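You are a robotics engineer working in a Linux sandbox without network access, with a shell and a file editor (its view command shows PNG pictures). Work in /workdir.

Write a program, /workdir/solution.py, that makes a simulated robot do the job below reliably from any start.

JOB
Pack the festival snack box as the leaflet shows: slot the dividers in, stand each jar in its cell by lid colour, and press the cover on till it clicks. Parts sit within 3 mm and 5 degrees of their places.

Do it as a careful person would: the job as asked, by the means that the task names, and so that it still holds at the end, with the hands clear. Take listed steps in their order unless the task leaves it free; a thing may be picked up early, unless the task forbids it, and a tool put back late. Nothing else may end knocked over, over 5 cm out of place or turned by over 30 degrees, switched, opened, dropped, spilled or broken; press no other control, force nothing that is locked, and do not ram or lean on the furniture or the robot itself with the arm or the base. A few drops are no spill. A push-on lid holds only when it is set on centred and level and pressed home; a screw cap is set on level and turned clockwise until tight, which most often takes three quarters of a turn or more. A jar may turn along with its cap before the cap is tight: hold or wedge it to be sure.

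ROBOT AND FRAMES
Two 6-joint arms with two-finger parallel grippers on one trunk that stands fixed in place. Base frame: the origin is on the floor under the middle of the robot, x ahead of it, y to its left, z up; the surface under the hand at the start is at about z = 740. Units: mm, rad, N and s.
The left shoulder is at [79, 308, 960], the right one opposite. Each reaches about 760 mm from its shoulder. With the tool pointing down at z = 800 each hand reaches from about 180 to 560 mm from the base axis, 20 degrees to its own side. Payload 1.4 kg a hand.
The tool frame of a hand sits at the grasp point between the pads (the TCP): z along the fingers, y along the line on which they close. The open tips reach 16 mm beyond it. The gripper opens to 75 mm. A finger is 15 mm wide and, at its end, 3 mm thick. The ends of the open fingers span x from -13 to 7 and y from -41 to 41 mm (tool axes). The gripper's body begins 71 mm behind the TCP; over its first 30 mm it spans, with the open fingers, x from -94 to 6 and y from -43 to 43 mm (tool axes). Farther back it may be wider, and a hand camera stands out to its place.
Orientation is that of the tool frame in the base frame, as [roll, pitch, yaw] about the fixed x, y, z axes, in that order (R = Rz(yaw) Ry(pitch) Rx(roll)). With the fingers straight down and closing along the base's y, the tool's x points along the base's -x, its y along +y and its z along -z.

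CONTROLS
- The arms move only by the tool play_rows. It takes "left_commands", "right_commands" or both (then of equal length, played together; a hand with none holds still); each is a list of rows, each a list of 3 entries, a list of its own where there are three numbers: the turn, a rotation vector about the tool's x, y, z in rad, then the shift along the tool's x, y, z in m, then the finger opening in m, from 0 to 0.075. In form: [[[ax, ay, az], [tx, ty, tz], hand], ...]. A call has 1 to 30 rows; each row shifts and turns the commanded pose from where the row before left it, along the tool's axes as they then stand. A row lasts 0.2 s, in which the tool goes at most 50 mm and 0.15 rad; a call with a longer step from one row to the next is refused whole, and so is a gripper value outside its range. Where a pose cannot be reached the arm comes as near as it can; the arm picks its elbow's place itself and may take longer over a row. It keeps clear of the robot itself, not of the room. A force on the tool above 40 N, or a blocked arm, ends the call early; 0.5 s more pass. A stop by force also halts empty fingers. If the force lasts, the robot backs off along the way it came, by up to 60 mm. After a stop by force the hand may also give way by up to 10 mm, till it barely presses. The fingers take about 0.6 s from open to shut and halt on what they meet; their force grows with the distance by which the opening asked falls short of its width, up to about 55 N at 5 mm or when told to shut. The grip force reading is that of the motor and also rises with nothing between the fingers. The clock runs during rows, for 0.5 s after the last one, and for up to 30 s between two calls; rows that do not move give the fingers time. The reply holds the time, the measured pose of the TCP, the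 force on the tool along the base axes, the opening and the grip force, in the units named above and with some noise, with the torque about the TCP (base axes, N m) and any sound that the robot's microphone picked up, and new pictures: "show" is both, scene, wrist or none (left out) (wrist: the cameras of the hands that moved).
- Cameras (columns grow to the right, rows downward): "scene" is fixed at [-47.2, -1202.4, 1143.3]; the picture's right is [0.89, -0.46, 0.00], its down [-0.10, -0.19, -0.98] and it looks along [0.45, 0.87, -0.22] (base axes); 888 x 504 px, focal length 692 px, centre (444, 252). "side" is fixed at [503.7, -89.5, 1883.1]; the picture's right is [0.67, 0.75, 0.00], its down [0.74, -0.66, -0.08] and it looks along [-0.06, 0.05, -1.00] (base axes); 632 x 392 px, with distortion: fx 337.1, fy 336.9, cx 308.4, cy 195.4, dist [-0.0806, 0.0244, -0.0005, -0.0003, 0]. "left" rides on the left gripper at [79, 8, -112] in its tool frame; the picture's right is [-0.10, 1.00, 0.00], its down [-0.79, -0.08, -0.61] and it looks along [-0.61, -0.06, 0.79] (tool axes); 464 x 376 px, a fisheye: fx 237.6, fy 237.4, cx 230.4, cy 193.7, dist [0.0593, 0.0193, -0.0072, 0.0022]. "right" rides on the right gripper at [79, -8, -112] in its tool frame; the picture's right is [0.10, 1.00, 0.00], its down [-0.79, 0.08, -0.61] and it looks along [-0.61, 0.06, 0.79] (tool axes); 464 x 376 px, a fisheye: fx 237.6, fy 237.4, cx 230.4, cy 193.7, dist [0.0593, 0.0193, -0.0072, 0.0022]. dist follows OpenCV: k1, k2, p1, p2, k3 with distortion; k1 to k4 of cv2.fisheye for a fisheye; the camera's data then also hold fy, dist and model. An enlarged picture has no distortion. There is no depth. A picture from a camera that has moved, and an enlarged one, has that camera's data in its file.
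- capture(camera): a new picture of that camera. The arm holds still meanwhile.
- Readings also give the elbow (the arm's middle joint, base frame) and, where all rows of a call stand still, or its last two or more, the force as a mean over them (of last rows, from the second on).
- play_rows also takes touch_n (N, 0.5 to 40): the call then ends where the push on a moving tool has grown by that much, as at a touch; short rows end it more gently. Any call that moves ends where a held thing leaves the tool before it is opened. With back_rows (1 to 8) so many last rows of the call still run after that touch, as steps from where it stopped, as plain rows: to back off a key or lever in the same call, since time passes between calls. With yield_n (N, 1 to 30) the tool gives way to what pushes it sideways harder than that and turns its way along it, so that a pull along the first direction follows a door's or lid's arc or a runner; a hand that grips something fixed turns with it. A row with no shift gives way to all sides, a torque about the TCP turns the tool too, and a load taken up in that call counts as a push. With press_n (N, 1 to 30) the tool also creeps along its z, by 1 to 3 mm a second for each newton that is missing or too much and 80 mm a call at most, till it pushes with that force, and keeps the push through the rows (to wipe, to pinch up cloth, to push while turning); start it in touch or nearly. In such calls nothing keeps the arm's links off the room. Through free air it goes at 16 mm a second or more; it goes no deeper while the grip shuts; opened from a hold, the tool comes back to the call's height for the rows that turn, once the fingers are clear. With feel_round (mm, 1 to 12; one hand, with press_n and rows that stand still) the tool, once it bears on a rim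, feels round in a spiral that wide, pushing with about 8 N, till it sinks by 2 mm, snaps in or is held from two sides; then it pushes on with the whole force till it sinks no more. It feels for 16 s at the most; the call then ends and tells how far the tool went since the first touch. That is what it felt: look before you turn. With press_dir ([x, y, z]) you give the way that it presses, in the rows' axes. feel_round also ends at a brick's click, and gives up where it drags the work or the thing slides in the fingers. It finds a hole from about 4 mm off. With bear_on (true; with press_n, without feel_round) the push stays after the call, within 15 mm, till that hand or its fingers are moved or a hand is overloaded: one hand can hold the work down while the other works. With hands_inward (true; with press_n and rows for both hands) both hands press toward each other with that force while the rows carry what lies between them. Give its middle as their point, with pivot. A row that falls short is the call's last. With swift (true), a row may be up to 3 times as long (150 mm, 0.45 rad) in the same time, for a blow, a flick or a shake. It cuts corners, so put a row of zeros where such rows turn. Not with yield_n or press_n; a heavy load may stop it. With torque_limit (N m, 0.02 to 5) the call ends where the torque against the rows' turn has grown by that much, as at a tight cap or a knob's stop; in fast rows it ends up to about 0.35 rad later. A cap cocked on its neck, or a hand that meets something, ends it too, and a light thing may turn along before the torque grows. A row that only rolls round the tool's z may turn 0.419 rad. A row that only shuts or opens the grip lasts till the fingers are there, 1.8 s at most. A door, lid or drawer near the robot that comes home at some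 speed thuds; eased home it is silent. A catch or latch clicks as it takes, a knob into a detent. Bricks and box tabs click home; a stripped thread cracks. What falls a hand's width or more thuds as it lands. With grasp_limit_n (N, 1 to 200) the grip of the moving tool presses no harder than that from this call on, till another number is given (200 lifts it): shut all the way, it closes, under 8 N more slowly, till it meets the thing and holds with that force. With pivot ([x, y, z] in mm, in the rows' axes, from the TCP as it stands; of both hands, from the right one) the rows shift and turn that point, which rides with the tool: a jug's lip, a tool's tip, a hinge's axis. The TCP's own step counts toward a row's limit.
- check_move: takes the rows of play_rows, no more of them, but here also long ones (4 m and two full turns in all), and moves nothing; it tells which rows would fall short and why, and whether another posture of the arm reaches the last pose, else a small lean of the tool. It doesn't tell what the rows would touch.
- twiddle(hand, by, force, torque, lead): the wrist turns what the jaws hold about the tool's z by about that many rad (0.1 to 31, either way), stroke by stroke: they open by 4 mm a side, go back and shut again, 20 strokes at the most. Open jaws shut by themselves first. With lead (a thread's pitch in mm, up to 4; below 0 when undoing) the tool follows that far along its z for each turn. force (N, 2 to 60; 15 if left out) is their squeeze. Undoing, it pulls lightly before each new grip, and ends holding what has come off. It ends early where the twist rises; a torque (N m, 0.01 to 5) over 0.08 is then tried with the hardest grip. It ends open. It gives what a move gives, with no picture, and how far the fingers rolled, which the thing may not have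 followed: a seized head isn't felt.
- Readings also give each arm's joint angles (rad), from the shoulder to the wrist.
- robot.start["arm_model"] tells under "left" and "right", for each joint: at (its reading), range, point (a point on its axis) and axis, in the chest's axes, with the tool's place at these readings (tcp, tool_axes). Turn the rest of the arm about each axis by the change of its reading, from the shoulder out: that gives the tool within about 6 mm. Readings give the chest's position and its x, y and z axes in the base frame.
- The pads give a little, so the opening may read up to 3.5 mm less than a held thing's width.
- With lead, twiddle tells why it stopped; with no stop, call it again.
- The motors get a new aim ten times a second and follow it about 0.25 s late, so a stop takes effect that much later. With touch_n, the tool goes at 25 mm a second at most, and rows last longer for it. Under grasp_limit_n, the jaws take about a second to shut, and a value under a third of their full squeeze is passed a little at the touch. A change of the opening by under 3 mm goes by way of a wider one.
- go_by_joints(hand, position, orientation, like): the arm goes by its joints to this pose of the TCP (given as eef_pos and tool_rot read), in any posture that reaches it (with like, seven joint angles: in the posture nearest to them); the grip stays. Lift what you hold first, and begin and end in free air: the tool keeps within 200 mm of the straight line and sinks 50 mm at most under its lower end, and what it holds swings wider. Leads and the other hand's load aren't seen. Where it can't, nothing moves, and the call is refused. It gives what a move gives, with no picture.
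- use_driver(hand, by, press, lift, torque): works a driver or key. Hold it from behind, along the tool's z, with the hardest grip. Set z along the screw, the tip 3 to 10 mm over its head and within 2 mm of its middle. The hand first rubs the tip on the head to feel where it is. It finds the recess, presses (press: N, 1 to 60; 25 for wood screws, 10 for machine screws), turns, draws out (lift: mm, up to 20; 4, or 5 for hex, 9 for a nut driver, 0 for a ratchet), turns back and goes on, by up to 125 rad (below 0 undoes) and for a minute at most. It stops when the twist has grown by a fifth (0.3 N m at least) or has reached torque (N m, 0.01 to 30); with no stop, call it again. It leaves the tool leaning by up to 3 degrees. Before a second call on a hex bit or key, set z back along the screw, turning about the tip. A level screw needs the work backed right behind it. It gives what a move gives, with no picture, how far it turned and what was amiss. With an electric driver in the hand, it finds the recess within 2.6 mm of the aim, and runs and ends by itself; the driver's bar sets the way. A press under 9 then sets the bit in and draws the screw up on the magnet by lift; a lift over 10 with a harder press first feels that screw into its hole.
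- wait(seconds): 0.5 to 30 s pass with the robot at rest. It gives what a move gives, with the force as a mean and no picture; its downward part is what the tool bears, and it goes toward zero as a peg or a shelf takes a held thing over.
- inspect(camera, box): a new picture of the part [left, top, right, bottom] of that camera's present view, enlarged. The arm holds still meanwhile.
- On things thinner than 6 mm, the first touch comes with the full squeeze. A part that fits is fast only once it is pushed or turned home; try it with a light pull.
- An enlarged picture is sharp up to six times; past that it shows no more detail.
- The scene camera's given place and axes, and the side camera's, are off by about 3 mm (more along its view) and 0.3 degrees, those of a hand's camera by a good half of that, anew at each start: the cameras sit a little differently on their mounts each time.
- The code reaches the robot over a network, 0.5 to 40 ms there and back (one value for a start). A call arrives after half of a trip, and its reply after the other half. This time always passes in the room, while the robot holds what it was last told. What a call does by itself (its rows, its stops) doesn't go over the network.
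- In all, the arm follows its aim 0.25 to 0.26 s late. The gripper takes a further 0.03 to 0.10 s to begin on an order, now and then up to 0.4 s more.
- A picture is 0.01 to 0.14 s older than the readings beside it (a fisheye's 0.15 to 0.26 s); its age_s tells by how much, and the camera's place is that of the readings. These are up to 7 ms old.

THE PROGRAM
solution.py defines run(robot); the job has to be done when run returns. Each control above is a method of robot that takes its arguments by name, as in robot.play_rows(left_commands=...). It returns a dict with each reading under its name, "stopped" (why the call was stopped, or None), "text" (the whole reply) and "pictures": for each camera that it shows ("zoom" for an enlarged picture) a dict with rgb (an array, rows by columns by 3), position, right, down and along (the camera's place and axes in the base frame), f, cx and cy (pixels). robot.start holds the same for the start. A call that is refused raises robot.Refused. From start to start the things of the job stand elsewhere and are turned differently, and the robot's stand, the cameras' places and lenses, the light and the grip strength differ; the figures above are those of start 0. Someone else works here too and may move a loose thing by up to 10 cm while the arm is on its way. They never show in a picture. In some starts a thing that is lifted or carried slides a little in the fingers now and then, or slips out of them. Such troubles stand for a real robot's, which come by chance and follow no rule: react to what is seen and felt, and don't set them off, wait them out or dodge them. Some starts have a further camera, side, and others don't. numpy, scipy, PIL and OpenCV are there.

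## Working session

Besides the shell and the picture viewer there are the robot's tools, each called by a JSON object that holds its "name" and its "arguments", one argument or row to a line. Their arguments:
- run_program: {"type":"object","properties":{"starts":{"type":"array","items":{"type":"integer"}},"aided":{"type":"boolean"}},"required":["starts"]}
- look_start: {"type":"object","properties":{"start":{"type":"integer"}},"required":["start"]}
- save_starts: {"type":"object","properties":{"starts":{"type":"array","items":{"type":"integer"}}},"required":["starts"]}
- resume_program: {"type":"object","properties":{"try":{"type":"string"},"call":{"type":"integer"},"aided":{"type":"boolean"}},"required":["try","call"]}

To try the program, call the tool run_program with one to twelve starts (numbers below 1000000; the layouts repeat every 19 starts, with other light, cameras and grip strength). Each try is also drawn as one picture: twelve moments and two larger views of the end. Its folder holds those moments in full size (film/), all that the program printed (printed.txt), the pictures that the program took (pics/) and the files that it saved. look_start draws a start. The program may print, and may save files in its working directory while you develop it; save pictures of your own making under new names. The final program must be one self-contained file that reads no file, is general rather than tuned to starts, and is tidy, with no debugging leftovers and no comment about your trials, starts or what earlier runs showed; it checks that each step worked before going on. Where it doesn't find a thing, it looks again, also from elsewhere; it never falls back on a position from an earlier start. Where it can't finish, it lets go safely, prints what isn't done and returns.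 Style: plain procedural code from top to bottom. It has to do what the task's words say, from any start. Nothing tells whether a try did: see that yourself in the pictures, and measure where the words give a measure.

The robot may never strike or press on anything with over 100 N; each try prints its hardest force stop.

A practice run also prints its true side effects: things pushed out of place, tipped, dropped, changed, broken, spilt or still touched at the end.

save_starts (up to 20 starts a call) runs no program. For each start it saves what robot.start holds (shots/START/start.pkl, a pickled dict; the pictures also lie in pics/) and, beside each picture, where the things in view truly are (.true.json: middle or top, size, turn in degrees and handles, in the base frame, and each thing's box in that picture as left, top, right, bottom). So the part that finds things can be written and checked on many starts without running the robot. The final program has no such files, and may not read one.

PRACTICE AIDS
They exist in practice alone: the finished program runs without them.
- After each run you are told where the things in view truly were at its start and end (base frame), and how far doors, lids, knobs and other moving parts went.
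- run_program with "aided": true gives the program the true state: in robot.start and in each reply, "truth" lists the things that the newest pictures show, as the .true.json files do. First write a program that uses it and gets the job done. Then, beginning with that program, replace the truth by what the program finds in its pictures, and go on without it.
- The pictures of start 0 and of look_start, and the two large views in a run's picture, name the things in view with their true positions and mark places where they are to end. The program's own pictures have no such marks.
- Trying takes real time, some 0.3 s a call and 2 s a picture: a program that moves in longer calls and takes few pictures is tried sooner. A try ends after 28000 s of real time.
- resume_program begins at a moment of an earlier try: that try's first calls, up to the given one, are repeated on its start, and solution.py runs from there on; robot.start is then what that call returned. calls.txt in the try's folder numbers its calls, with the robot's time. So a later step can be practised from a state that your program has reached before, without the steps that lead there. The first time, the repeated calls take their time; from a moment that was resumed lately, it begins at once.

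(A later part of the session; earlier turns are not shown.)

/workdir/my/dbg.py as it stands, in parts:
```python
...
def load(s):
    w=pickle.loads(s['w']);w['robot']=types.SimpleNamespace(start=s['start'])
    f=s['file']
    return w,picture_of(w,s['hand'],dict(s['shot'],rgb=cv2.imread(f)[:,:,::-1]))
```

```bash
cd /workdir && cut -c1-230 runs/013_start12/trace.txt | head -150
```

```text
1 move r 13 [ 190. -500.  980.] err [ 0.4 -0.7  0.8] [-0.2 -0.2  0.1] F [ 2. -1.  0.] w 75.0
2 move l 8 [ 394.  132. 1042.] err [ 1.4 -0.1  0.3] [-0.2 -0.1  0.1] F [-2. -0. -2.] w 75.0
3 discover [('box', [522.0, 49.0])] rejected [] 1.0
3 look l box:0.86/361
4 move l 7 [463.  73. 944.] err [-0.9  1.8 -1. ] [0.2 0.3 0.1] F [-4.  3. -2.] w 75.0
5 look l box:0.78/400
6 move l 16 [501.  39. 862.] err [-0.4  0.7  2.4] [-0.2  0.  -0. ] F [ 4. -2.  1.] w 75.0
7 look l box:0.89/400
8 move l 27 [503.  59. 862.] err [-1.2  1.4 -0.4] [-0.1 -0.  -0.2] F [ 4. -3.  1.] w 75.0
9 look l box:0.77/359
11 move l 30 [190. 500. 980.] err [-0.1  1.7  1.9] [ 0.1 -0.1 -0.2] F [2. 1. 1.] w 75.0
12 move r 23 [446.   6. 938.] err [-2.2  2.4  0.8] [ 0.3 -0.1  0.2] F [-5. -2. -2.] w 75.0
13 look r box:0.78/383
14 move r 17 [474.  58. 862.] err [-2.7  2.7 -2.4] [-0.   0.1  0.1] F [4. 4. 1.] w 75.0
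15 look r box:0.85/414
16 move r 26 [496.  19. 862.] err [ 0.7  1.8 -0.2] [-0.  -0.1  0. ] F [5. 3. 0.] w 75.0
17 look r box:0.79/341
18 move r 20 [541.  41. 916.] err [-0.5  0.3 -2.7] [-0.1  0.4  0.1] F [6. 4. 1.] w 75.0
19 look r box:0.84/300
19 LEAFLET bygrgrrgrgyb
20 move r 12 [ 400. -181.  954.] err [-1.1 -0.1 -0.9] [ 0.1  0.4 -0.2] F [2. 1. 0.] w 75.0
21 discover [('long 0', [377.0, 48.0]), ('blue 5', [462.0, -275.0]), ('blue 16', [500.0, -185.0]), ('yellow 6', [404.0, -300.0]), ('yellow 15', [630.0, -120.0]), ('green 7', [381.0, -192.0]), ('green 9', [473.0, -339.0]), ('green 
21 look r box:0.83/204 long1!:0.63/82 green14!:0.79/34 red10!:0.95/20 red10!:0.91/11 red10!:1.00/17/z4
22 move r 7 [ 401. -312.  954.] err [ 0.6  0.2 -1.3] [-0.1 -0.   0.3] F [3. 0. 1.] w 75.0
23 discover [('red 10', [326.0, -354.0]), ('red 11', [622.0, -290.0]), ('green 14', [459.0, -126.0])] rejected [] 6.5
23 look r box:0.86/122 red13!:0.21/29 red13!:0.17/30/z3 red13!:0.11/35/z3
24 move r 7 [ 521. -293.  945.] err [5.2 3.  3. ] [-0.4 -1.2  0.4] F [-6.  0. -1.] w 75.0
25 discover [('red 13', [591.0, -192.0])] rejected [] 5.8
25 look r box:0.90/49 short2!:0.10/62
26 move r 7 [ 512. -172.  942.] err [-0.5  5.2 -0.3] [0.3 0.2 0.6] F [3. 1. 0.] w 75.0
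27 discover [] rejected [] 6.4
27 look r box:0.86/262
28 move r 19 [ 190. -500.  980.] err [-0.5 -0.7  0.8] [-0.2  0.6  0.2] F [ 1. -2.  1.] w 75.0
29 move l 21 [331.  60. 953.] err [-1.9  2.   1.1] [0.1 0.4 0.1] F [-2.  3. -2.] w 75.0
30 discover [('long 1', [340.0, 47.0])] rejected [] 5.1
30 look l box:0.79/306 yellow15!:0.50/16
31 move l 11 [351. 310. 953.] err [ 1.7  3.5 -1. ] [0.4 0.  0.1] F [ 2. -0.  1.] w 75.0
32 discover [('short 2', [363.0, 330.0]), ('short 3', [328.0, 330.0]), ('cover 17', [526.0, 340.0])] rejected [('short 2', 0.58, 66)] 2.4
32 look l box:0.90/125 short2!:0.58/113
33 move l 7 [481. 310. 952.] err [1.6 1.3 0.8] [-0.1  0.1  0. ] F [-5.  1. -2.] w 75.0
34 discover [('short 4', [398.0, 330.0])] rejected [] 1.0
34 look l box:0.88/188
34 ==== PACK long [29.  0.] box [512.9  50.2] 0.22
34 == TAKE long 1 left [338.  73. 780.] tilt 29 heading -90 t 112.2
36 move l 28 [338.  73. 835.] err [-2.4  1.7 -1.8] [ 0.3  0.1 -0.1] F [-0.  1.  1.] w 75.0
37 look l box:0.89/125 long1:0.86/105 | at [-174.6    0.1   14. ] tilt[0. 0.] E[0.4 0.1 0. ]
38 move l 8 [338.  74. 780.] err [-0.5 -0.6  1.8] [ 0.1  0.1 -0.2] F [-0.  0.  2.] w 19.7
39 look l box:0.91/112 long1:0.68/170 green12!:0.82/11 | at [-174.6    0.3   14. ] tilt[0. 0.] E[0.4 0.3 0. ]
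40 gap 0.0 2.0 60.4 moved [ 0.5 -0.3 -0. ]
41 move l 23 [542.  74. 831.] err [-1.5  0.7 -1. ] [0.3 0.  0.1] F [-1. -0.  2.] w 2.0
42 move r 21 [391. -50. 961.] err [-3.1  1.7 -0.3] [0.4 0.7 0.9] F [-0.  0.  1.] w 75.0
43 look l box:0.84/326 long1:0.96/71 | at [26.9  0.3 61.6] tilt[-0.5 -0.1] off[-2.1  0.4 43.6] E[-0.1  0.3 -0.4] pad[-20.3   0.1  23.3]
44 look r box:0.74/219 long1:0.93/170 | at [27.   0.1 61.6] tilt[-0.3 -0.1] off[-2.1  0.1 43.6] E[-0.   0.1 -0.4] pad[-20.4   0.1  23.4]
45 move l 3 [541.  75. 820.] err [ 0.1 -1.1  0.5] [ 0.2 -0.1  0.3] F [ 0. -1.  1.] w 2.0
48 settle l False 4 [ 3.1 10.3] [2.9 3.1]
49 look l box:0.85/311 long1:0.97/71 | at [30.7 -0.  54.8] tilt[-0.1  0.3] off[ 1.8  0.  36.8] E[-0.3 -0.  -1.2] pad[-20.5   0.   23.4]
50 look r box:0.78/209 long1!:0.88/163/z5 long1:0.90/144 | at [30.6 -0.7 56.5] tilt[0.1 0.1] off[ 1.6 -0.7 38.5] E[-0.4 -0.7  0.5] pad[-21.1  -0.   21.8]
54 settle l False 4 [1.8 4.7] [2.8 3.1]
55 look l box:0.87/295 long1:0.96/70 | at [31.3  2.2 53.8] tilt[-0.3  0.2] off[ 2.3  2.2 35.8] E[ 0.3  0.2 -0.2] pad[-20.6  -0.5  22.3]
56 look r box:0.88/215/z3 long1:0.88/172 | at [31.4  2.  54.1] tilt[-0.3  0.2] off[ 2.4  2.1 36.1] E[0.4 0.  0.1] pad[-20.7  -0.5  22.1]
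58 move l 3 [541.  75. 819.] err [3.1 0.3 3.3] [ 0.1 -0.5  0.2] F [ 3. -2. -0.] w 1.9
59 settle l True 3 [3.5 2.6] [0.7 1. ]
60 look l box:0.87/285 long1:0.96/69 | at [29.8  1.8 51.6] tilt[-0.2  0.1] off[ 0.8  1.8 33.6] E[-0.2 -0.2  0.6] pad[-20.5  -0.3  21.9]
61 look r box:0.88/225 long1:0.82/174 | at [29.8  1.7 51.5] tilt[-0.2  0.1] off[ 0.8  1.7 33.5] E[-0.2 -0.3  0.5] pad[-20.5  -0.3  22. ]
65 move l 3 [541.  75. 819.] err [ 1.5  1.4 -0.2] [ 0.2 -0.2  0.2] F [-4.  1. -0.] w 1.9
65 settle l False 4 [1.9 0.9] [2.6 0.6]
66 move l 16 [541.  75. 783.] err [-0.1  0.2  1.7] [ 0.2 -0.3  0. ] F [-1.  0.  4.] w 1.9
67 push 6 d [-0.5 -0.1  0.5] F [1.3 0.  0.3]
68 look l box:0.81/284 long1:0.96/54 | at [28.3  0.6 18.2] tilt[-0.3 -0.2] off[-0.7  0.6  0.2] E[-0.7  0.6  0.2] pad[-20.5  -0.4  22. ]
69 look r box:0.85/285 long1:0.96/149 | at [28.4  0.6 18.3] tilt[-0.2 -0.2] off[-0.7  0.7  0.3] E[-0.6  0.6  0.3] pad[-20.4  -0.4  21.9]
70 gap 20.0 19.9 0.0 moved [ 0.5 -0.   0.3]
71 move l 8 [541.  76. 841.] err [-0.2  1.5 -0.8] [-0.  -0.1  0.1] F [-1. -0. -2.] w 19.9
72 look l box:0.85/315 long1:0.89/72 | at [28.6  0.2 17.8] tilt[ 0.  -0.1] off[-0.4  0.2 -0.2] E[-0.4  0.2 -0.2]
73 look r box:0.85/329 long1:0.98/164 | at [28.7  0.2 17.9] tilt[-0.1 -0.1] off[-0.4  0.2 -0.1] E[-0.3  0.2 -0.1]
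73 PUT long 1 True cost 1.3 lean 0.0 off [-0.4  0.2 -0.1]
73 ==== PACK long [-29.   0.] box [512.6  51.7] 0.41
73 == TAKE long 0 left [376.  71. 780.] tilt 6 heading -90 t 207.7
74 move r 21 [ 190. -500.  980.] err [-2.7 -1.7  1.4] [-0.6  0.6  0.2] F [ 0.  1. -2.] w 75.0
75 move l 19 [376.  71. 835.] err [ 0.4 -1.4  2.1] [-0.  -0.2 -0.1] F [0. 0. 1.] w 75.0
76 look l box:0.89/100 long0:0.90/101 | at [-136.9   -0.4   14. ] tilt[0. 0.] E[ 0.1 -0.4  0. ]
77 move l 8 [375.  71. 780.] err [-1.2 -0.2 -0. ] [ 0.1 -0.  -0. ] F [-0.  0.  1.] w 19.9
78 look l box:0.89/99 long0:0.66/124 | at [-136.9   -0.3   14. ] tilt[0. 0.] E[ 0.1 -0.3  0. ]
79 gap 0.0 1.9 60.1 moved [ 0.5  0.1 -0.1]
80 move l 20 [483.  73. 830.] err [ 1.4 -0.2 -3.6] [-0.2  0.1 -0. ] F [ 2. -2.  1.] w 1.9
81 move r 22 [293. -97. 967.] err [-5.   3.9  3.4] [1.  0.6 1.2] F [1. 1. 1.] w 75.0
82 look l box:0.84/367 long0:0.85/67 | at [-28.7  -0.6  58. ] tilt[ 0.1 -0.4] off[ 0.2 -0.6 40. ] E[ 0.3 -0.6 -0. ] pad[-19.6   0.1  21.3]
83 look r box:0.82/293 long0:0.76/115 | at [-28.7  -0.6  58. ] tilt[ 0.1 -0.5] off[ 0.2 -0.6 40. ] E[ 0.3 -0.6  0. ] pad[-19.6   0.1  21.2]
84 move l 3 [483.  72. 819.] err [ 1.3 -0.8  0.4] [ 0.3 -0.1 -0.2] F [ 4. -2. -0.] w 1.9
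87 settle l False 4 [0.8 6.2] [1.6 2.7]
88 look l box:0.86/341 long0:0.86/69 | at [-29.3   1.   50.1] tilt[-0.3 -0.4] off[-0.4  1.1 32.1] E[-0.3 -0.  -0.9] pad[-19.9   0.1  21.3]
89 look r box:0.86/304 long0:0.69/126 | at [-29.2   1.   50.8] tilt[-0.2 -0.4] off[-0.4  1.  32.8] E[-0.2 -0.  -0.2] pad[-19.9   0.1  21.1]
92 move l 3 [483.  72. 819.] err [-0.5 -0.6  1. ] [-0.1 -0.1  0.1] F [-4.  2. -0.] w 1.9
92 settle l True 3 [1.3 1.6] [0.9 1.2]
93 look l box:0.78/352 long0:0.93/67 | at [-29.6  -1.3  53. ] tilt[0.1 0.2] off[-0.6 -1.4 35. ] E[-0.6 -0.3 -1. ] pad[-20.    0.1  21. ]
94 look r box:0.88/305 long0:0.89/153 | at [-29.6  -1.3  53.5] tilt[0.2 0.1] off[-0.5 -1.4 35.5] E[-0.6 -0.3 -0.5] pad[-20.    0.1  20.9]
95 settle l True 1 [1.5 1.9] [0.9 1. ]
96 look l box:0.84/349 long0:0.91/65 | at [-29.3  -0.3  52.4] tilt[-0.   0.1] off[-0.3 -0.3 34.4] E[-0.3  0.7 -0.6] pad[-20.2  -0.   20.9]
97 look r box:0.88/306 long0:0.91/153 | at [-29.3  -0.3  52.7] tilt[-0.   0.1] off[-0.2 -0.3 34.7] E[-0.3  0.7 -0.3] pad[-20.2  -0.   20.8]
98 move l 16 [483.  72. 783.] err [-1.  -0.4  2.5] [ 0.4  0.1 -0. ] F [-2.  1.  3.] w 1.9
99 push 6 d [ 0.3 -0.3 -0.3] F [ 2.3 -0.5  0. ]
100 look l box:0.74/271 long0:0.87/62 | at [-29.4  -0.4  18.2] tilt[-0.3 -0.1] off[-0.4 -0.3  0.2] E[-0.4 -0.4 -0.8] pad[-20.2  -0.   20.9]
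101 look r box:0.88/272 long0:0.92/144 | at [-29.4  -0.4  18.4] tilt[-0.3 -0.1] off[-0.4 -0.3  0.4] E[-0.4 -0.4 -0.6] pad[-20.2  -0.   20.9]
102 gap 20.0 19.9 0.0 moved [-0.  -0.1 -0. ]
103 move l 8 [483.  71. 840.] err [-2.   2.4 -2.4] [0.3 0.5 0.1] F [-1.  0. -2.] w 19.9
104 look l box:0.84/370 long0:0.95/82 green14!:0.70/10 | at [-29.    0.2  18. ] tilt[-0.   0.1] off[ 0.   0.2 -0. ] E[-0.   0.2 -0. ]
105 look r box:0.88/315 long0:0.94/146 | at [-29.    0.1  17.8] tilt[-0.1  0.1] off[-0.   0.1 -0.2] E[-0.   0.1 -0.2]
105 PUT long 0 True cost 0.3 lean 0.0 off [-0.   0.1 -0.2]
105 ==== PACK short [  0. -58.] box [512.2  51.1] 0.42
105 == TAKE short 3 left [325. 327. 780.] tilt 23 heading 90 t 274.0
106 move r 23 [ 190. -500.  980.] err [-3.7 -1.8  2.6] [-0.4  1.3  0.1] F [-1.  3. -2.] w 75.0
108 move l 50 [325. 327. 835.] err [ 0.4  1.5 -0.2] [ 0.1 -0.3  0.4] F [ 1. -0.  0.] w 75.0
109 look l short3:0.88/116 | at [-184.8  279.7   14. ] tilt[0. 0.] E[ 0.2 -0.3  0. ]
110 move l 8 [325. 327. 780.] err [-1.5 -0.4  0.9] [ 0.1 -0.2  0.1] F [1. 0. 1.] w 20.1
111 look l short3:0.92/106 | at [-184.8  279.6   14. ] tilt[0. 0.] E[ 0.2 -0.4  0. ]
112 gap 0.0 2.0 59.8 moved [ 0.6  0.  -0.2]
114 move l 35 [509.  -7. 830.] err [-3.8  0.5 -5. ] [ 0.2  0.5 -0.1] F [-0.  0.  1.] w 2.0
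115 move r 22 [ 336. -113.  932.] err [-1.2  3.3  1.9] [0.6 0.4 0.9] F [ 2. -0.  1.] w 75.0
116 look l box:0.85/287 short3:1.00/44 | at [ -3.6 -57.3  58.1] tilt[ 0.8 -0.1] off[-3.8  0.7 40.1] E[-0.6  0.7  0.1] pad[-0.6 -0.1 21.4]
117 look r box:0.90/258 short3:0.76/84 | at [ -3.1 -57.4  57.2] tilt[ 0.5 -0.2] off[-3.2  0.7 39.2] E[-0.1  0.6 -0.8] pad[-0.2 -0.2 22.2]
118 move l 3 [509.  -7. 820.] err [-1.1  0.6 -1.6] [-0.1  0.1 -0. ] F [-1. -0.  0.] w 2.0
121 settle l False 4 [3.3 5.9] [1.5 0.6]
122 look l box:0.87/284 short3:0.98/46 | at [ -1.1 -58.1  51.9] tilt[-0.1  0.3] off[-1.1 -0.2 33.9] E[-0.1 -0.1 -1.1] pad[-0.1 -0.2 22.3]
123 look r box:0.86/270 short3:0.74/80 | at [ -1.1 -58.1  52.3] tilt[-0.2  0.4] off[-1.1 -0.2 34.3] E[-0.1 -0.1 -0.7] pad[-0.1 -0.2 21.9]
124 move l 16 [509.  -7. 783.] err [-2.2  1.3 24.4] [-0.2  0.5 -0.3] F [0. 1. 9.] w 2.0
125 push 6 d [-0.4 -0.6  1.4] F [ 3.4 -1.8  1.5]
126 look l box:0.85/274 short3:0.91/44 | at [ -3.  -57.4  41.7] tilt[0.6 0.2] off[-3.1  0.6 23.7] E[ 0.  -0.4 -1.3] pad[-0.1 -0.3 21.9]
127 look r box:0.87/255 short3!:0.39/74 short3:0.92/77 | at [ -2.7 -57.3  41.4] tilt[ 4.2 -0.1] off[-3.7  0.7 23.4] E[ 0.3 -0.3 -1.6] pad[ 0.7 -0.3 22.1]
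128 move l 4 [508.  -7. 821.] err [ 0.7  1.6 -2.6] [-0.2 -0.1  0.2] F [ 4. -2. -0.] w 2.0
129 look l box:0.85/289 short3:1.00/46 | at [  0.8 -56.3  51.2] tilt[-0.3  0.3] off[ 0.9  1.7 33.2] E[-0.2 -0.3 -1.8] pad[ 0.5 -0.3 22.2]
130 look r box:0.85/264 short3:0.78/79 cover17!:0.37/87 | at [  0.9 -56.3  51.8] tilt[-0.7  0.3] off[ 1.   1.7 33.8] E[ 0.9 -0.3 -1.2] pad[ 0.5 -0.3 21.6]
134 settle l False 4 [2.4 1.3] [1.6 0.6]
135 look l box:0.88/286 short3:0.98/43 | at [ -1.2 -57.5  51.5] tilt[-0.  0.] off[-1.2  0.4 33.5] E[-0.2  0.5 -0.5] pad[ 0.4 -0.4 21.5]
136 look r box:0.87/254 short3:0.79/82 | at [ -1.  -57.7  51.4] tilt[-0.  0.] off[-1.   0.3 33.4] E[-0.   0.3 -0.6] pad[ 0.5 -0.4 21.6]
137 move l 16 [508.  -7. 783.] err [-3.1  1.6 24.2] [-0.1  0.4 -0.7] F [-0.  1. 10.] w 2.0
138 push 6 d [-0.2 -0.6  2. ] F [ 4.8 -3.6  3.3]
139 look l box:0.84/274 short3:0.90/42 | at [ -3.6 -57.1  41.9] tilt[0.3 0.2] off[-3.6  0.9 23.9] E[ 0.4 -0.1 -1.1] pad[ 0.6 -0.5 21.6]
140 look r box:0.90/238 short3!:0.33/76 short3:0.97/73 cover17!:0.33/95 | at [ -3.7 -57.   41.9] tilt[ 3.8 -0.2] off[-4.7  1.  23.9] E[ 0.3 -0.  -1.1] pad[ 0.8 -0.5 21.5]
141 move l 4 [508.  -7. 820.] err [-0.9 -0.3 -1.6] [-0.2  0.4  0.1] F [ 3. -2. -0.] w 2.0
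142 look l box:0.88/284 short3:1.00/46 | at [ -1.3 -59.   52.1] tilt[-0.1  0.6] off[-1.3 -1.1 34.1] E[-0.3  0.  -0.9] pad[ 0.3 -0.5 21.9]
143 look r box:0.88/249 short3:0.81/83 cover17!:0.22/87 | at [ -1.5 -58.9  53. ] tilt[-0.3  0.7] off[-1.4 -1.1 35. ] E[-0.5 -0.9  0. ] pad[ 0.1 -0.5 21.1]
146 settle l True 3 [1.9 1.5] [0.6 1.2]
147 look l box:0.86/282 short3:1.00/42 | at [  1.  -57.3  50.7] tilt[-0.  -0.3] off[ 1.   0.7 32.7] E[-0.  -0.3 -0.3] pad[ 0.3 -0.4 21.1]
148 look r box:0.87/254 short3:0.82/83 cover17!:0.23/88 | at [  1.  -57.4  50.7] tilt[ 0.1 -0.3] off[ 1.   0.7 32.7] E[ 0.  -0.4 -0.3] pad[ 0.3 -0.4 21.1]
151 settle l True 3 [1.5 1.4] [0.7 0.5]
152 look l box:0.88/270 short3:1.00/45 | at [  0.2 -58.7  51.4] tilt[-0.1 -0.1] off[ 0.2 -0.7 33.4] E[ 0.2 -0.7 -0.6] pad[ 0.4 -0.3 21.2]
153 look r box:0.87/257 short3:0.78/82 cover17!:0.22/88 | at [  0.2 -58.7  51.5] tilt[-0.  -0.1] off[ 0.2 -0.7 33.5] E[ 0.2 -0.7 -0.5] pad[ 0.4 -0.3 21.2]
154 move l 16 [508.  -7. 782.] err [0.5 1.4 1.3] [ 0.  -0.1  0.2] F [ 1. -0.  6.] w 2.0
155 push 6 d [-0.4 -0.5  0.1] F [ 0.6 -0.7 -0.8]
156 look l box:0.85/188 short3:0.96/27 | at [ -0.1 -57.7  17.9] tilt[-0.2 -0. ] off[-0.1  0.3 -0.1] E[-0.1  0.3 -0.1] pad[ 0.3 -0.3 21.2]
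157 look r box:0.73/223 short3:0.70/33 | at [ -0.1 -57.8  17.7] tilt[-0.2 -0.1] off[-0.1  0.3 -0.3] E[-0.1  0.2 -0.3] pad[ 0.4 -0.3 21.3]
```

```bash
cd /workdir && cut -c1-200 runs/013_start12/trace.txt | grep -v 'look r' | sed -n '135,260p' | sed 's/box:[0-9./]* //'
```

```text
172 look l short2:1.00/46 short3!:0.43/51 | at [-0.3 -0.3 62.9] tilt[0.1 0.2] off[-0.4 -0.3 44.9] E[-0.3 -0.3 -0.1] pad[-0.2 -0.1 20.5]
174 move l 3 [509.  51. 819.] err [ 0.1 -0.7  2.5] [-0.1 -0.1 -0. ] F [0. 0. 1.] w 2.0
176 move l 3 [509.  51. 819.] err [-1.4  0.3 -0.6] [0.2 0.2 0.1] F [-4.  3. -0.] w 2.0
177 settle l False 4 [ 0.5 10.4] [3.6 4.6]
178 look l short2:1.00/46 short3!:0.41/51 | at [ 3.4 -1.1 55.9] tilt[-0.6  0.1] off[ 3.6 -1.1 37.9] E[-0.6 -0.1 -1.1] pad[ 0.3 -0.2 21.4]
180 move l 3 [509.  51. 818.] err [ 1.3 -1.5  0.7] [-0.2 -0.1  0. ] F [0. 0. 1.] w 2.0
183 settle l False 4 [3.8 5.6] [2.3 4.9]
184 look l short2:0.96/46 | at [-1.2  1.7 47.8] tilt[ 0.3 -0.5] off[-1.3  1.8 29.8] E[-0.2 -0.3 -1.2] pad[ 0.3 -0.2 20.8]
188 settle l True 3 [2.5 4.5] [0.7 1. ]
189 look l short2:1.00/46 short3!:0.40/52 | at [-0.9 -0.4 52.5] tilt[-0.1 -0.2] off[-0.9 -0.4 34.5] E[ 0.1 -0.4 -0.5] pad[ 0.4 -0.2 20.7]
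191 move l 16 [509.  51. 782.] err [-0.5  0.8  1. ] [0.1 0.  0.2] F [-1. -1.  2.] w 2.0
192 push 6 d [ 0.3 -1.3  1.7] F [-3.3  2.  -0.5]
193 look l short2:0.74/35 | at [ 0.1 -0.5 19. ] tilt[-0.1 -0.1] off[ 0.1 -0.5  1. ] E[-0.9 -0.5 -1. ] pad[ 0.4 -0.2 20.7]
195 gap 20.0 20.1 0.0 moved [ 0.2 -0.1  0.3]
196 move l 8 [509.  51. 841.] err [-0.7  2.  -3.7] [0.2 0.3 0.1] F [ 1. -1. -2.] w 20.1
197 look l short2!:0.34/80 | at [ 0.  0. 18.] tilt[0. 0.] off[0. 0. 0.] E[0. 0. 0.]
198 PUT short 2 True cost 0.6 lean 0.0 off [ 0.4 -0.5 -0.4]
198 ==== PACK short [ 0. 58.] box [510.9  51.4] 0.47
198 == TAKE short 4 left [394. 329. 780.] tilt 11 heading 90 t 484.1
199 move r 22 [ 190. -500.  980.] err [-1.2 -1.4  1.5] [-0.7  1.   0.2] F [-1.  3. -1.] w 75.0
201 move l 32 [394. 329. 835.] err [1.1 1.8 0.3] [ 0.3 -0.4  0.6] F [1. 0. 1.] w 74.8
202 look l short4:0.92/126 | at [-115.1  279.9   14. ] tilt[0. 0.] E[-0.1 -0.1  0. ]
203 move l 8 [393. 329. 780.] err [-3.  -1.1  0.3] [0.3 0.2 0. ] F [0. 0. 0.] w 20.2
204 settle l True 1 [3.2 0.4] [0.2 1.2]
205 look l short4:0.84/107 | at [-115.2  279.9   14. ] tilt[0. 0.] E[-0.2 -0.1  0. ]
206 gap 0.0 2.0 60.0 moved [0.1 0.2 0.1]
208 move l 34 [509. 109. 831.] err [ 0.1 -2.4 -0.5] [ 0.1 -0.1  0. ] F [ 1. -0.  1.] w 2.0
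209 move r 23 [365. -13. 952.] err [-5.   2.5  0.6] [0.1 0.7 0.7] F [-1. -1.  1.] w 75.0
210 look l short4:1.00/48 short3!:0.39/44 | at [ 0.7 55.8 62.7] tilt[-0.  -0.1] off[ 0.7 -2.2 44.7] E[-0.3 -0.2 -0.3] pad[-0.6 -0.1 21.7]
212 move l 4 [509. 110. 820.] err [ 1.1 -0.5  1.2] [-0.  -0.2 -0.1] F [ 0. -0.  2.] w 2.0
215 settle l False 4 [ 2.5 10.6] [1.2 1.6]
216 look l short4:0.94/47 | at [-0.1 57.9 53.4] tilt[-0.  -0.4] off[-0.1 -0.  35.4] E[-1.1 -0.1 -1.6] pad[-0.4 -0.1 22.2]
218 move l 17 [509. 110. 783.] err [-4.5  3.  27.8] [-0.   1.1  0.4] F [ 1.  0. 15.] w 2.0
219 push 6 d [-0.2 -0.1  2.1] F [ 1.3 -0.8  1.3]
220 look l short4:0.89/46 | at [-5.  60.5 45.7] tilt[ 1.1 -0.1] off[-5.3  2.5 27.7] E[-1.   0.5 -1.3] pad[-0.3 -0.1 21.7]
222 move l 4 [509. 110. 821.] err [-0.8  1.5 -1.4] [0.2 0.2 0.2] F [ 0. -0. -1.] w 2.0
223 look l short4:0.91/47 | at [ 0.  60.  52.8] tilt[ 0.4 -0.2] off[-0.1  2.1 34.8] E[ 0.   0.  -0.2] pad[ 0.2 -0.1 21.3]
228 move l 3 [509. 109. 819.] err [ 1.2 -1.1  2. ] [-0.  -0.3  0.4] F [ 1. -1.  0.] w 2.0
228 settle l False 4 [2.6 1.2] [2.2 2.5]
229 look l short4:0.96/48 | at [ 1.5 56.5 54.1] tilt[-0.4  0. ] off[ 1.5 -1.5 36.1] E[ 0.5 -0.5  0.1] pad[ 0.3 -0.1 21.2]
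234 settle l False 4 [2.4 2.8] [1.6 1.1]
235 look l short4:0.87/47 | at [-0.3 59.  50.9] tilt[ 0.1 -0.5] off[-0.3  1.1 32.9] E[-0.3  0.  -0.1] pad[ 0.3 -0.2 21. ]
240 settle l False 4 [1.7 1.3] [6.8 5.5]
241 look l short4:1.00/47 | at [ 5.2 58.  56.3] tilt[-1.  0.] off[ 5.5 -0.  38.3] E[ 0.2 -0.   0.3] pad[ 0.3 -0.2 21.2]
243 move l 3 [509. 110. 819.] err [-1.  -1.5  0.4] [0.1 0.1 0. ] F [ 1. -0.  1.] w 2.0
246 settle l False 4 [5.6 5.6] [2.  0.6]
247 move l 16 [509. 110. 783.] err [ 0.9  0.6 25.9] [ 0.2 -0.7  0.8] F [-2. -0. 13.] w 2.0
248 push 6 d [-0.2 -0.1  1.5] F [-2.6 -0.3 -0.3]
249 look l short4:0.83/48 short2!:0.45/49 | at [ 1.3 59.3 43.5] tilt[-0.8 -0.4] off[ 1.5  1.5 25.5] E[-0.7  0.3 -0.5] pad[ 0.3 -0.2 21.3]
251 move l 4 [509. 110. 821.] err [0.9 0.2 2.8] [ 0.4 -0.2  0.4] F [-1.  1. -1.] w 2.0
252 look l short4:1.00/45 | at [ 1.  58.1 57. ] tilt[-0.8 -0.6] off[ 1.2  0.3 39. ] E[-0.   0.1  0. ] pad[ 0.3 -0.2 21.4]
254 move l 3 [509. 110. 819.] err [-0.1 -1.1  1.6] [ 0.1 -0.3  0.3] F [-4.  1. -0.] w 2.0
257 settle l False 4 [1.9 7.6] [1.8 2.1]
258 look l short4:0.89/46 | at [-0.9 58.8 50.5] tilt[ 0.3 -0.7] off[-0.9  1.  32.5] E[ 0.1 -0.2 -0.5] pad[ 0.5 -0.3 21.3]
263 settle l False 4 [1.7 2.1] [3.4 3.1]
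264 look l short4:0.95/44 | at [-2.  60.2 49.6] tilt[ 0.4 -0.3] off[-2.1  2.2 31.6] E[-0.   0.2 -0.4] pad[ 0.4 -0.3 21.4]
269 settle l False 4 [3.2 3. ] [1.8 1.6]
270 look l short4:0.89/44 | at [-0.9 59.6 53.3] tilt[ 0.2 -0.4] off[-0.9  1.7 35.3] E[ 0.1 -0.4 -0.7] pad[ 0.5 -0.4 21.5]
275 settle l False 4 [2.2 1.3] [3.  0.9]
276 move l 16 [506. 111. 783.] err [-1.8  0.6 24.7] [-0.1  0.1 -0.6] F [ 2.  0. 11.] w 2.0
277 push 6 d [0.2 1.3 1.2] F [ 1.4 -1.1  0.5]
278 look l short4:0.81/43 | at [-2.1 58.6 41.9] tilt[0.2 0.3] off[-2.1  0.5 23.9] E[ 0.9 -0.4 -1.1] pad[ 0.5 -0.4 21.6]
280 move l 4 [500. 111. 822.] err [-0.6  1.8 -1. ] [0.2 0.1 0.2] F [ 3. -1. -1.] w 2.0
281 look l short4:0.93/46 | at [-2.9 60.4 52.4] tilt[-0.4  0.5] off[-2.7  2.2 34.4] E[ 0.1 -0.6 -1.6] pad[ 0.5 -0.4 22.7]
285 settle l True 3 [3.6 2.3] [0.7 0.6]
286 look l short4:0.94/48 short3:0.59/37/z4 | at [ 0.1 59.1 52.3] tilt[ 0.1 -0.1] off[ 0.1  1.1 34.3] E[ 0.1 -0.9 -0.7] pad[ 0.5 -0.2 22. ]
288 move l 16 [496. 107. 784.] err [-3.2  2.7 28.2] [0.3 0.7 0.3] F [ 2. -1. 14.] w 2.0
289 push 6 d [-0.2  0.3  1.5] F [-3.5  2.   0. ]
290 look l short4:0.94/48 short2!:0.41/54 | at [-3.7 60.9 45.6] tilt[ 0.7 -0.5] off[-3.9  3.  27.6] E[ 0.3 -0.1 -1.4] pad[ 0.4 -0.3 21.8]
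292 move l 4 [493. 106. 821.] err [-0.4  1.4 -2.1] [0.2 0.3 0.2] F [-0.  0. -0.] w 2.0
292 PUT short 4 False cost 0.4 lean 0.0 off [-0.6  1.5 33.9]
292 PACK FAILED
292 END real 837 cpu 82
```

```bash
cd /workdir && cat > my/pl.py <<'E'
exec(open('/workdir/my/dbg.py').read())
def plays(pat):
    out=[]
    for run in sorted(glob.glob(f'/workdir/runs/{pat}')):
        with open(run+'/plays.pkl','rb') as f:
            while True:
                try: p=pickle.load(f)
                except EOFError: break
                p['run']=os.path.basename(run);out.append(p)
    return out
E
cat > /tmp/a.py <<'E'
exec(open('/workdir/my/pl.py').read())
P=plays('013_start12')
for p in P:
    if p['by'][0]=='settle':
        A=p['aims'];free=np.abs(A[1]-A[2])>1e-6
        print(p['n'],p['hand'][0],'all' if free.all() else 'wr ','step',np.degrees(A[-1]-p['q0']),'err',np.degrees(p['q']-A[-1]))
E
python3 /tmp/a.py
```

```text
46 l wr  step [-0.06 -0.1  -0.09  0.3  -0.03 -0.31] err [-0.09 -0.04  0.16 -0.02  0.27  0.31]
47 l wr  step [ 0.12  0.    0.02 -0.15 -0.35 -0.32] err [ 0.06  0.03 -0.86  0.48  0.23 -0.08]
48 l all step [-0.04  0.07  0.69 -0.35 -0.27  0.07] err [ 0.06 -0.04 -0.55  0.29  0.17  0.2 ]
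51 l all step [ 0.   -0.3   1.51 -1.13  0.11  0.03] err [-0.05 -0.42  1.32 -0.86  0.22 -0.08]
52 l all step [ 0.04  0.42 -1.32  0.87 -0.22  0.09] err [-0.09  0.24  0.29  0.    0.01 -0.1 ]
53 l all step [ 0.09 -0.24 -0.29 -0.   -0.01  0.1 ] err [ 0.01  0.28 -0.7   0.34  0.23 -0.09]
54 l wr  step [-0.03  0.02 -0.07  0.32 -0.17  0.1 ] err [ 0.12 -0.06 -0.33  0.18  0.16 -0.1 ]
57 l all step [-0.14 -0.24  0.97 -0.68 -0.27  0.06] err [-0.07  0.05 -1.46  0.57  0.16 -0.06]
59 l all step [-0.22 -0.04  0.87 -0.24 -0.14 -0.22] err [-0.08  0.02  0.04 -0.04  0.15 -0.18]
62 l wr  step [-0.14  0.01  0.01 -0.02 -0.21  0.1 ] err [ 0.15  0.03  0.09 -0.06  0.33  0.02]
63 l all step [-0.17 -0.11  0.01  0.01 -0.26 -0.  ] err [ 0.06 -0.3   0.78 -0.53  0.24  0.17]
64 l all step [-0.05  0.3  -0.78  0.54 -0.24 -0.17] err [-0.07 -0.15  1.16 -0.52  0.15  0.06]
85 l wr  step [ 0.28  0.12 -0.09  0.4  -0.57 -0.1 ] err [-0.03 -0.1   0.31 -0.19  0.24  0.21]
86 l wr  step [ 0.   -0.    0.03 -0.13 -0.18 -0.19] err [-0.04  0.   -0.04  0.12  0.28  0.31]
87 l wr  step [ 0.04  0.01 -0.   -0.07 -0.29 -0.31] err [-0.09 -0.01  0.42 -0.25  0.16  0.2 ]
90 l wr  step [-0.1   0.    0.03 -0.19 -0.01 -0.11] err [-0.13  0.02  0.04  0.14  0.16  0.27]
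91 l all step [ 0.1  -0.5   0.58 -0.56 -0.08 -0.25] err [-0.05 -1.05  0.18 -0.14  0.06 -0.14]
95 l wr  step [-0.02 -0.12  0.07 -0.03  0.19 -0.27] err [ 0.    0.05  0.   -0.1   0.09  0.21]
119 l wr  step [-0.09 -0.13  0.   -0.25  0.14  0.07] err [-0.08  0.04  0.1  -0.18 -0.    0.05]
120 l all step [ 0.1   0.27 -1.04  1.05 -0.05 -0.04] err [ 0.07 -0.73  1.66 -1.   -0.09  0.05]
121 l wr  step [ 0.   -0.05  0.05 -0.45 -0.14 -0.07] err [-0.04  0.03 -0.14  0.43  0.07  0.19]
131 l wr  step [ 0.14  0.12 -0.   -0.06 -0.73 -0.26] err [ 0.07 -0.08  0.16 -0.27  0.19  0.14]
132 l wr  step [-0.05  0.    0.01  0.1  -0.23 -0.14] err [ 0.02 -0.05  0.12 -0.3   0.1   0.14]
133 l wr  step [-0.02  0.    0.01  0.17 -0.11 -0.14] err [ 0.    0.01  0.46 -0.51 -0.01  0.04]
134 l all step [-0.15  1.08 -2.81  2.66  0.44 -0.01] err [-0.09 -0.28  0.66 -0.34  0.05  0.02]
144 l wr  step [ 0.43  0.14 -0.05 -0.07 -0.56 -0.39] err [-0.21 -0.13  0.23 -0.15  0.29  0.22]
145 l all step [-0.02  1.06 -1.86  1.58  0.39 -0.24] err [ 0.08  0.4  -0.62  0.14 -0.2  -0.16]
146 l wr  step [-0.21  0.03 -0.03  0.36  0.57  0.14] err [ 0.06 -0.03  0.14 -0.19 -0.06  0.15]
149 l wr  step [-0.2   0.    0.01  0.07  0.24 -0.11] err [ 0.17 -0.02  0.43 -0.25  0.04  0.11]
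150 l all step [ 0.02 -0.49  0.28 -0.3  -0.55 -0.1 ] err [ 0.04  0.18 -0.34  0.09  0.   -0.2 ]
151 l wr  step [-0.08  0.02 -0.01  0.22  0.12  0.19] err [ 0.01 -0.03  0.13 -0.27  0.03 -0.02]
175 l all step [ 0.08  0.03  0.23 -0.23  0.15 -0.06] err [ 0.05 -1.38  1.3  -0.58  0.02 -0.06]
177 l wr  step [ 0.15 -0.11  0.05 -0.41 -0.01 -0.23] err [ 0.06  0.05 -0.98  0.43  0.25  0.16]
181 l wr  step [ 0.03 -0.1  -0.05  0.5   0.29  0.02] err [ 0.1  -0.02 -0.1   0.14 -0.    0.1 ]
182 l wr  step [-0.09  0.   -0.   -0.02 -0.03 -0.1 ] err [-0.    0.02 -0.43  0.08  0.15  0.1 ]
183 l all step [ 0.02 -0.24  1.13 -0.75 -0.21 -0.12] err [-0.1   0.3   0.32 -0.11  0.22  0.11]
186 l all step [-0.04 -0.3  -0.26  0.09 -0.24 -0.12] err [-0.15 -0.25  0.57 -0.28  0.23  0.12]
187 l wr  step [ 0.19 -0.01  0.03 -0.25 -0.33 -0.14] err [-0.09 -0.05 -0.13  0.36  0.33  0.19]
188 l wr  step [ 0.11  0.   -0.01 -0.19 -0.38 -0.2 ] err [-0.11  0.02 -0.07  0.16  0.38  0.2 ]
204 l all step [ 0.33  0.31 -0.64  0.04 -0.13 -0.21] err [-0.12 -0.35  0.27 -0.11  0.26  0.21]
213 l wr  step [-0.15 -0.11 -0.05  0.38  0.19  0.18] err [ 0.06 -0.   -0.07  0.19  0.22  0.1 ]
214 l wr  step [-0.05  0.   -0.   -0.11 -0.22 -0.11] err [-0.15  0.02 -0.06  0.11  0.27  0.22]
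215 l wr  step [ 0.15  0.01 -0.   -0.06 -0.26 -0.22] err [-0.03 -0.05  0.06  0.02  0.28  0.33]
225 l wr  step [-0.02  0.12  0.05 -0.26 -0.25 -0.02] err [ 0.16 -0.02  0.01 -0.18  0.26  0.36]
226 l all step [-0.16  0.1   0.09  0.01 -0.27 -0.37] err [-0.1  -0.11 -0.67  0.44  0.38  0.37]
227 l all step [ 0.1   0.11  0.67 -0.45 -0.38 -0.38] err [-0.09 -0.02 -1.56  0.71  0.27  0.43]
231 l all step [-0.04 -0.01  0.47 -0.15 -0.03 -0.32] err [ 0.03 -0.09  0.83 -0.37  0.43  0.21]
232 l all step [-0.03  0.09 -0.83  0.36 -0.43 -0.22] err [ 0.01  0.15 -0.22 -0.12  0.41  0.21]
233 l wr  step [-0.03  0.01 -0.01  0.28 -0.36 -0.2 ] err [-0.02  0.01  0.15  0.08  0.4   0.38]
234 l wr  step [ 0.03  0.    0.01 -0.28 -0.41 -0.38] err [-0.06 -0.02 -0.01  0.18  0.4   0.33]
237 l wr  step [ 0.04  0.   -0.   -0.15 -0.4  -0.32] err [ 0.05  0.02 -0.13  0.35  0.34  0.33]
238 l wr  step [-0.06  0.01 -0.01 -0.21 -0.32 -0.32] err [ 0.   -0.03  0.01  0.23  0.51  0.32]
239 l wr  step [-0.    0.    0.   -0.23 -0.52 -0.32] err [ 0.01 -0.04  0.52 -0.26  0.4   0.32]
240 l all step [ 0.01 -0.13 -0.34  0.16 -0.46 -0.33] err [ 0.24 -0.01 -0.84 -0.03  0.39 -0.01]
244 l wr  step [ 0.3  -0.04 -0.05 -0.15  0.06 -0.17] err [-0.08 -0.01  0.06  0.27  0.34  0.4 ]
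245 l wr  step [ 0.07  0.    0.01 -0.34 -0.36 -0.4 ] err [-0.03 -0.01 -0.09  0.04  0.37  0.28]
246 l wr  step [ 0.02  0.   -0.    0.07 -0.36 -0.28] err [-0.03 -0.03  0.06  0.11  0.42  0.4 ]
255 l all step [ 0.01  0.12 -0.04 -0.05 -0.09 -0.34] err [-0.09  0.48 -0.69  0.29  0.38  0.22]
256 l wr  step [ 0.04  0.04 -0.03  0.22 -0.25 -0.18] err [-0.09 -0.05 -0.07  0.26  0.35  0.36]
257 l wr  step [ 0.08 -0.   -0.   -0.15 -0.34 -0.36] err [-0.04  0.01  0.25 -0.07  0.35  0.3 ]
260 l all step [ 0.14 -0.47  0.52 -0.55 -0.56 -0.4 ] err [ 0.15  0.03  0.7  -0.24  0.31  0.06]
261 l all step [-0.16 -0.03 -0.7   0.24 -0.31 -0.06] err [ 0.18  0.46 -0.31  0.18  0.2   0.17]
262 l all step [-0.19 -0.46  0.31 -0.18 -0.2  -0.17] err [ 0.06 -0.28 -0.3  -0.04  0.2  -0.  ]
263 l all step [-0.06  0.28  0.3   0.04 -0.2   0.  ] err [ 0.06 -0.02  0.57 -0.04  0.14  0.05]
266 l all step [-0.06  0.09 -0.7   0.22 -0.16 -0.1 ] err [ 0.08 -0.24  0.55 -0.01  0.17  0.22]
267 l all step [-0.09  0.24 -0.55  0.01 -0.16 -0.21] err [ 0.11 -0.07 -0.45  0.06  0.23  0.21]
268 l all step [-0.12  0.07  0.45 -0.06 -0.23 -0.2 ] err [ 0.07  0.02 -0.35  0.2   0.16  0.1 ]
269 l wr  step [-0.11  0.01 -0.02  0.2  -0.06 -0.07] err [-0.02 -0.05  0.09  0.19  0.23  0.19]
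272 l wr  step [-0.01 -0.    0.01 -0.27 -0.33 -0.19] err [ 0.11  0.05 -0.69  0.31  0.25  0.18]
273 l all step [-0.1   0.06  0.76 -0.46 -0.27 -0.19] err [ 0.03  0.05  0.09 -0.01  0.08  0.02]
274 l wr  step [-0.01  0.01  0.01 -0.14 -0.11 -0.03] err [ 0.04 -0.01 -0.08  0.41  0.24  0.2 ]
275 l wr  step [-0.05  0.   -0.   -0.31 -0.21 -0.19] err [ 0.14 -0.12 -0.07  0.31  0.2   0.19]
283 l all step [-0.04  2.19 -3.64  2.53  0.14  0.21] err [-0.1   0.49 -0.51  0.18  0.17  0.32]
284 l all step [ 0.1  -0.49  0.51 -0.19 -0.17 -0.32] err [ 0.04  0.36 -0.34  0.41  0.08  0.31]
285 l all step [-0.04 -0.36  0.34 -0.42 -0.08 -0.31] err [ 0.    0.07 -0.22  0.31  0.07 -0.03]
```

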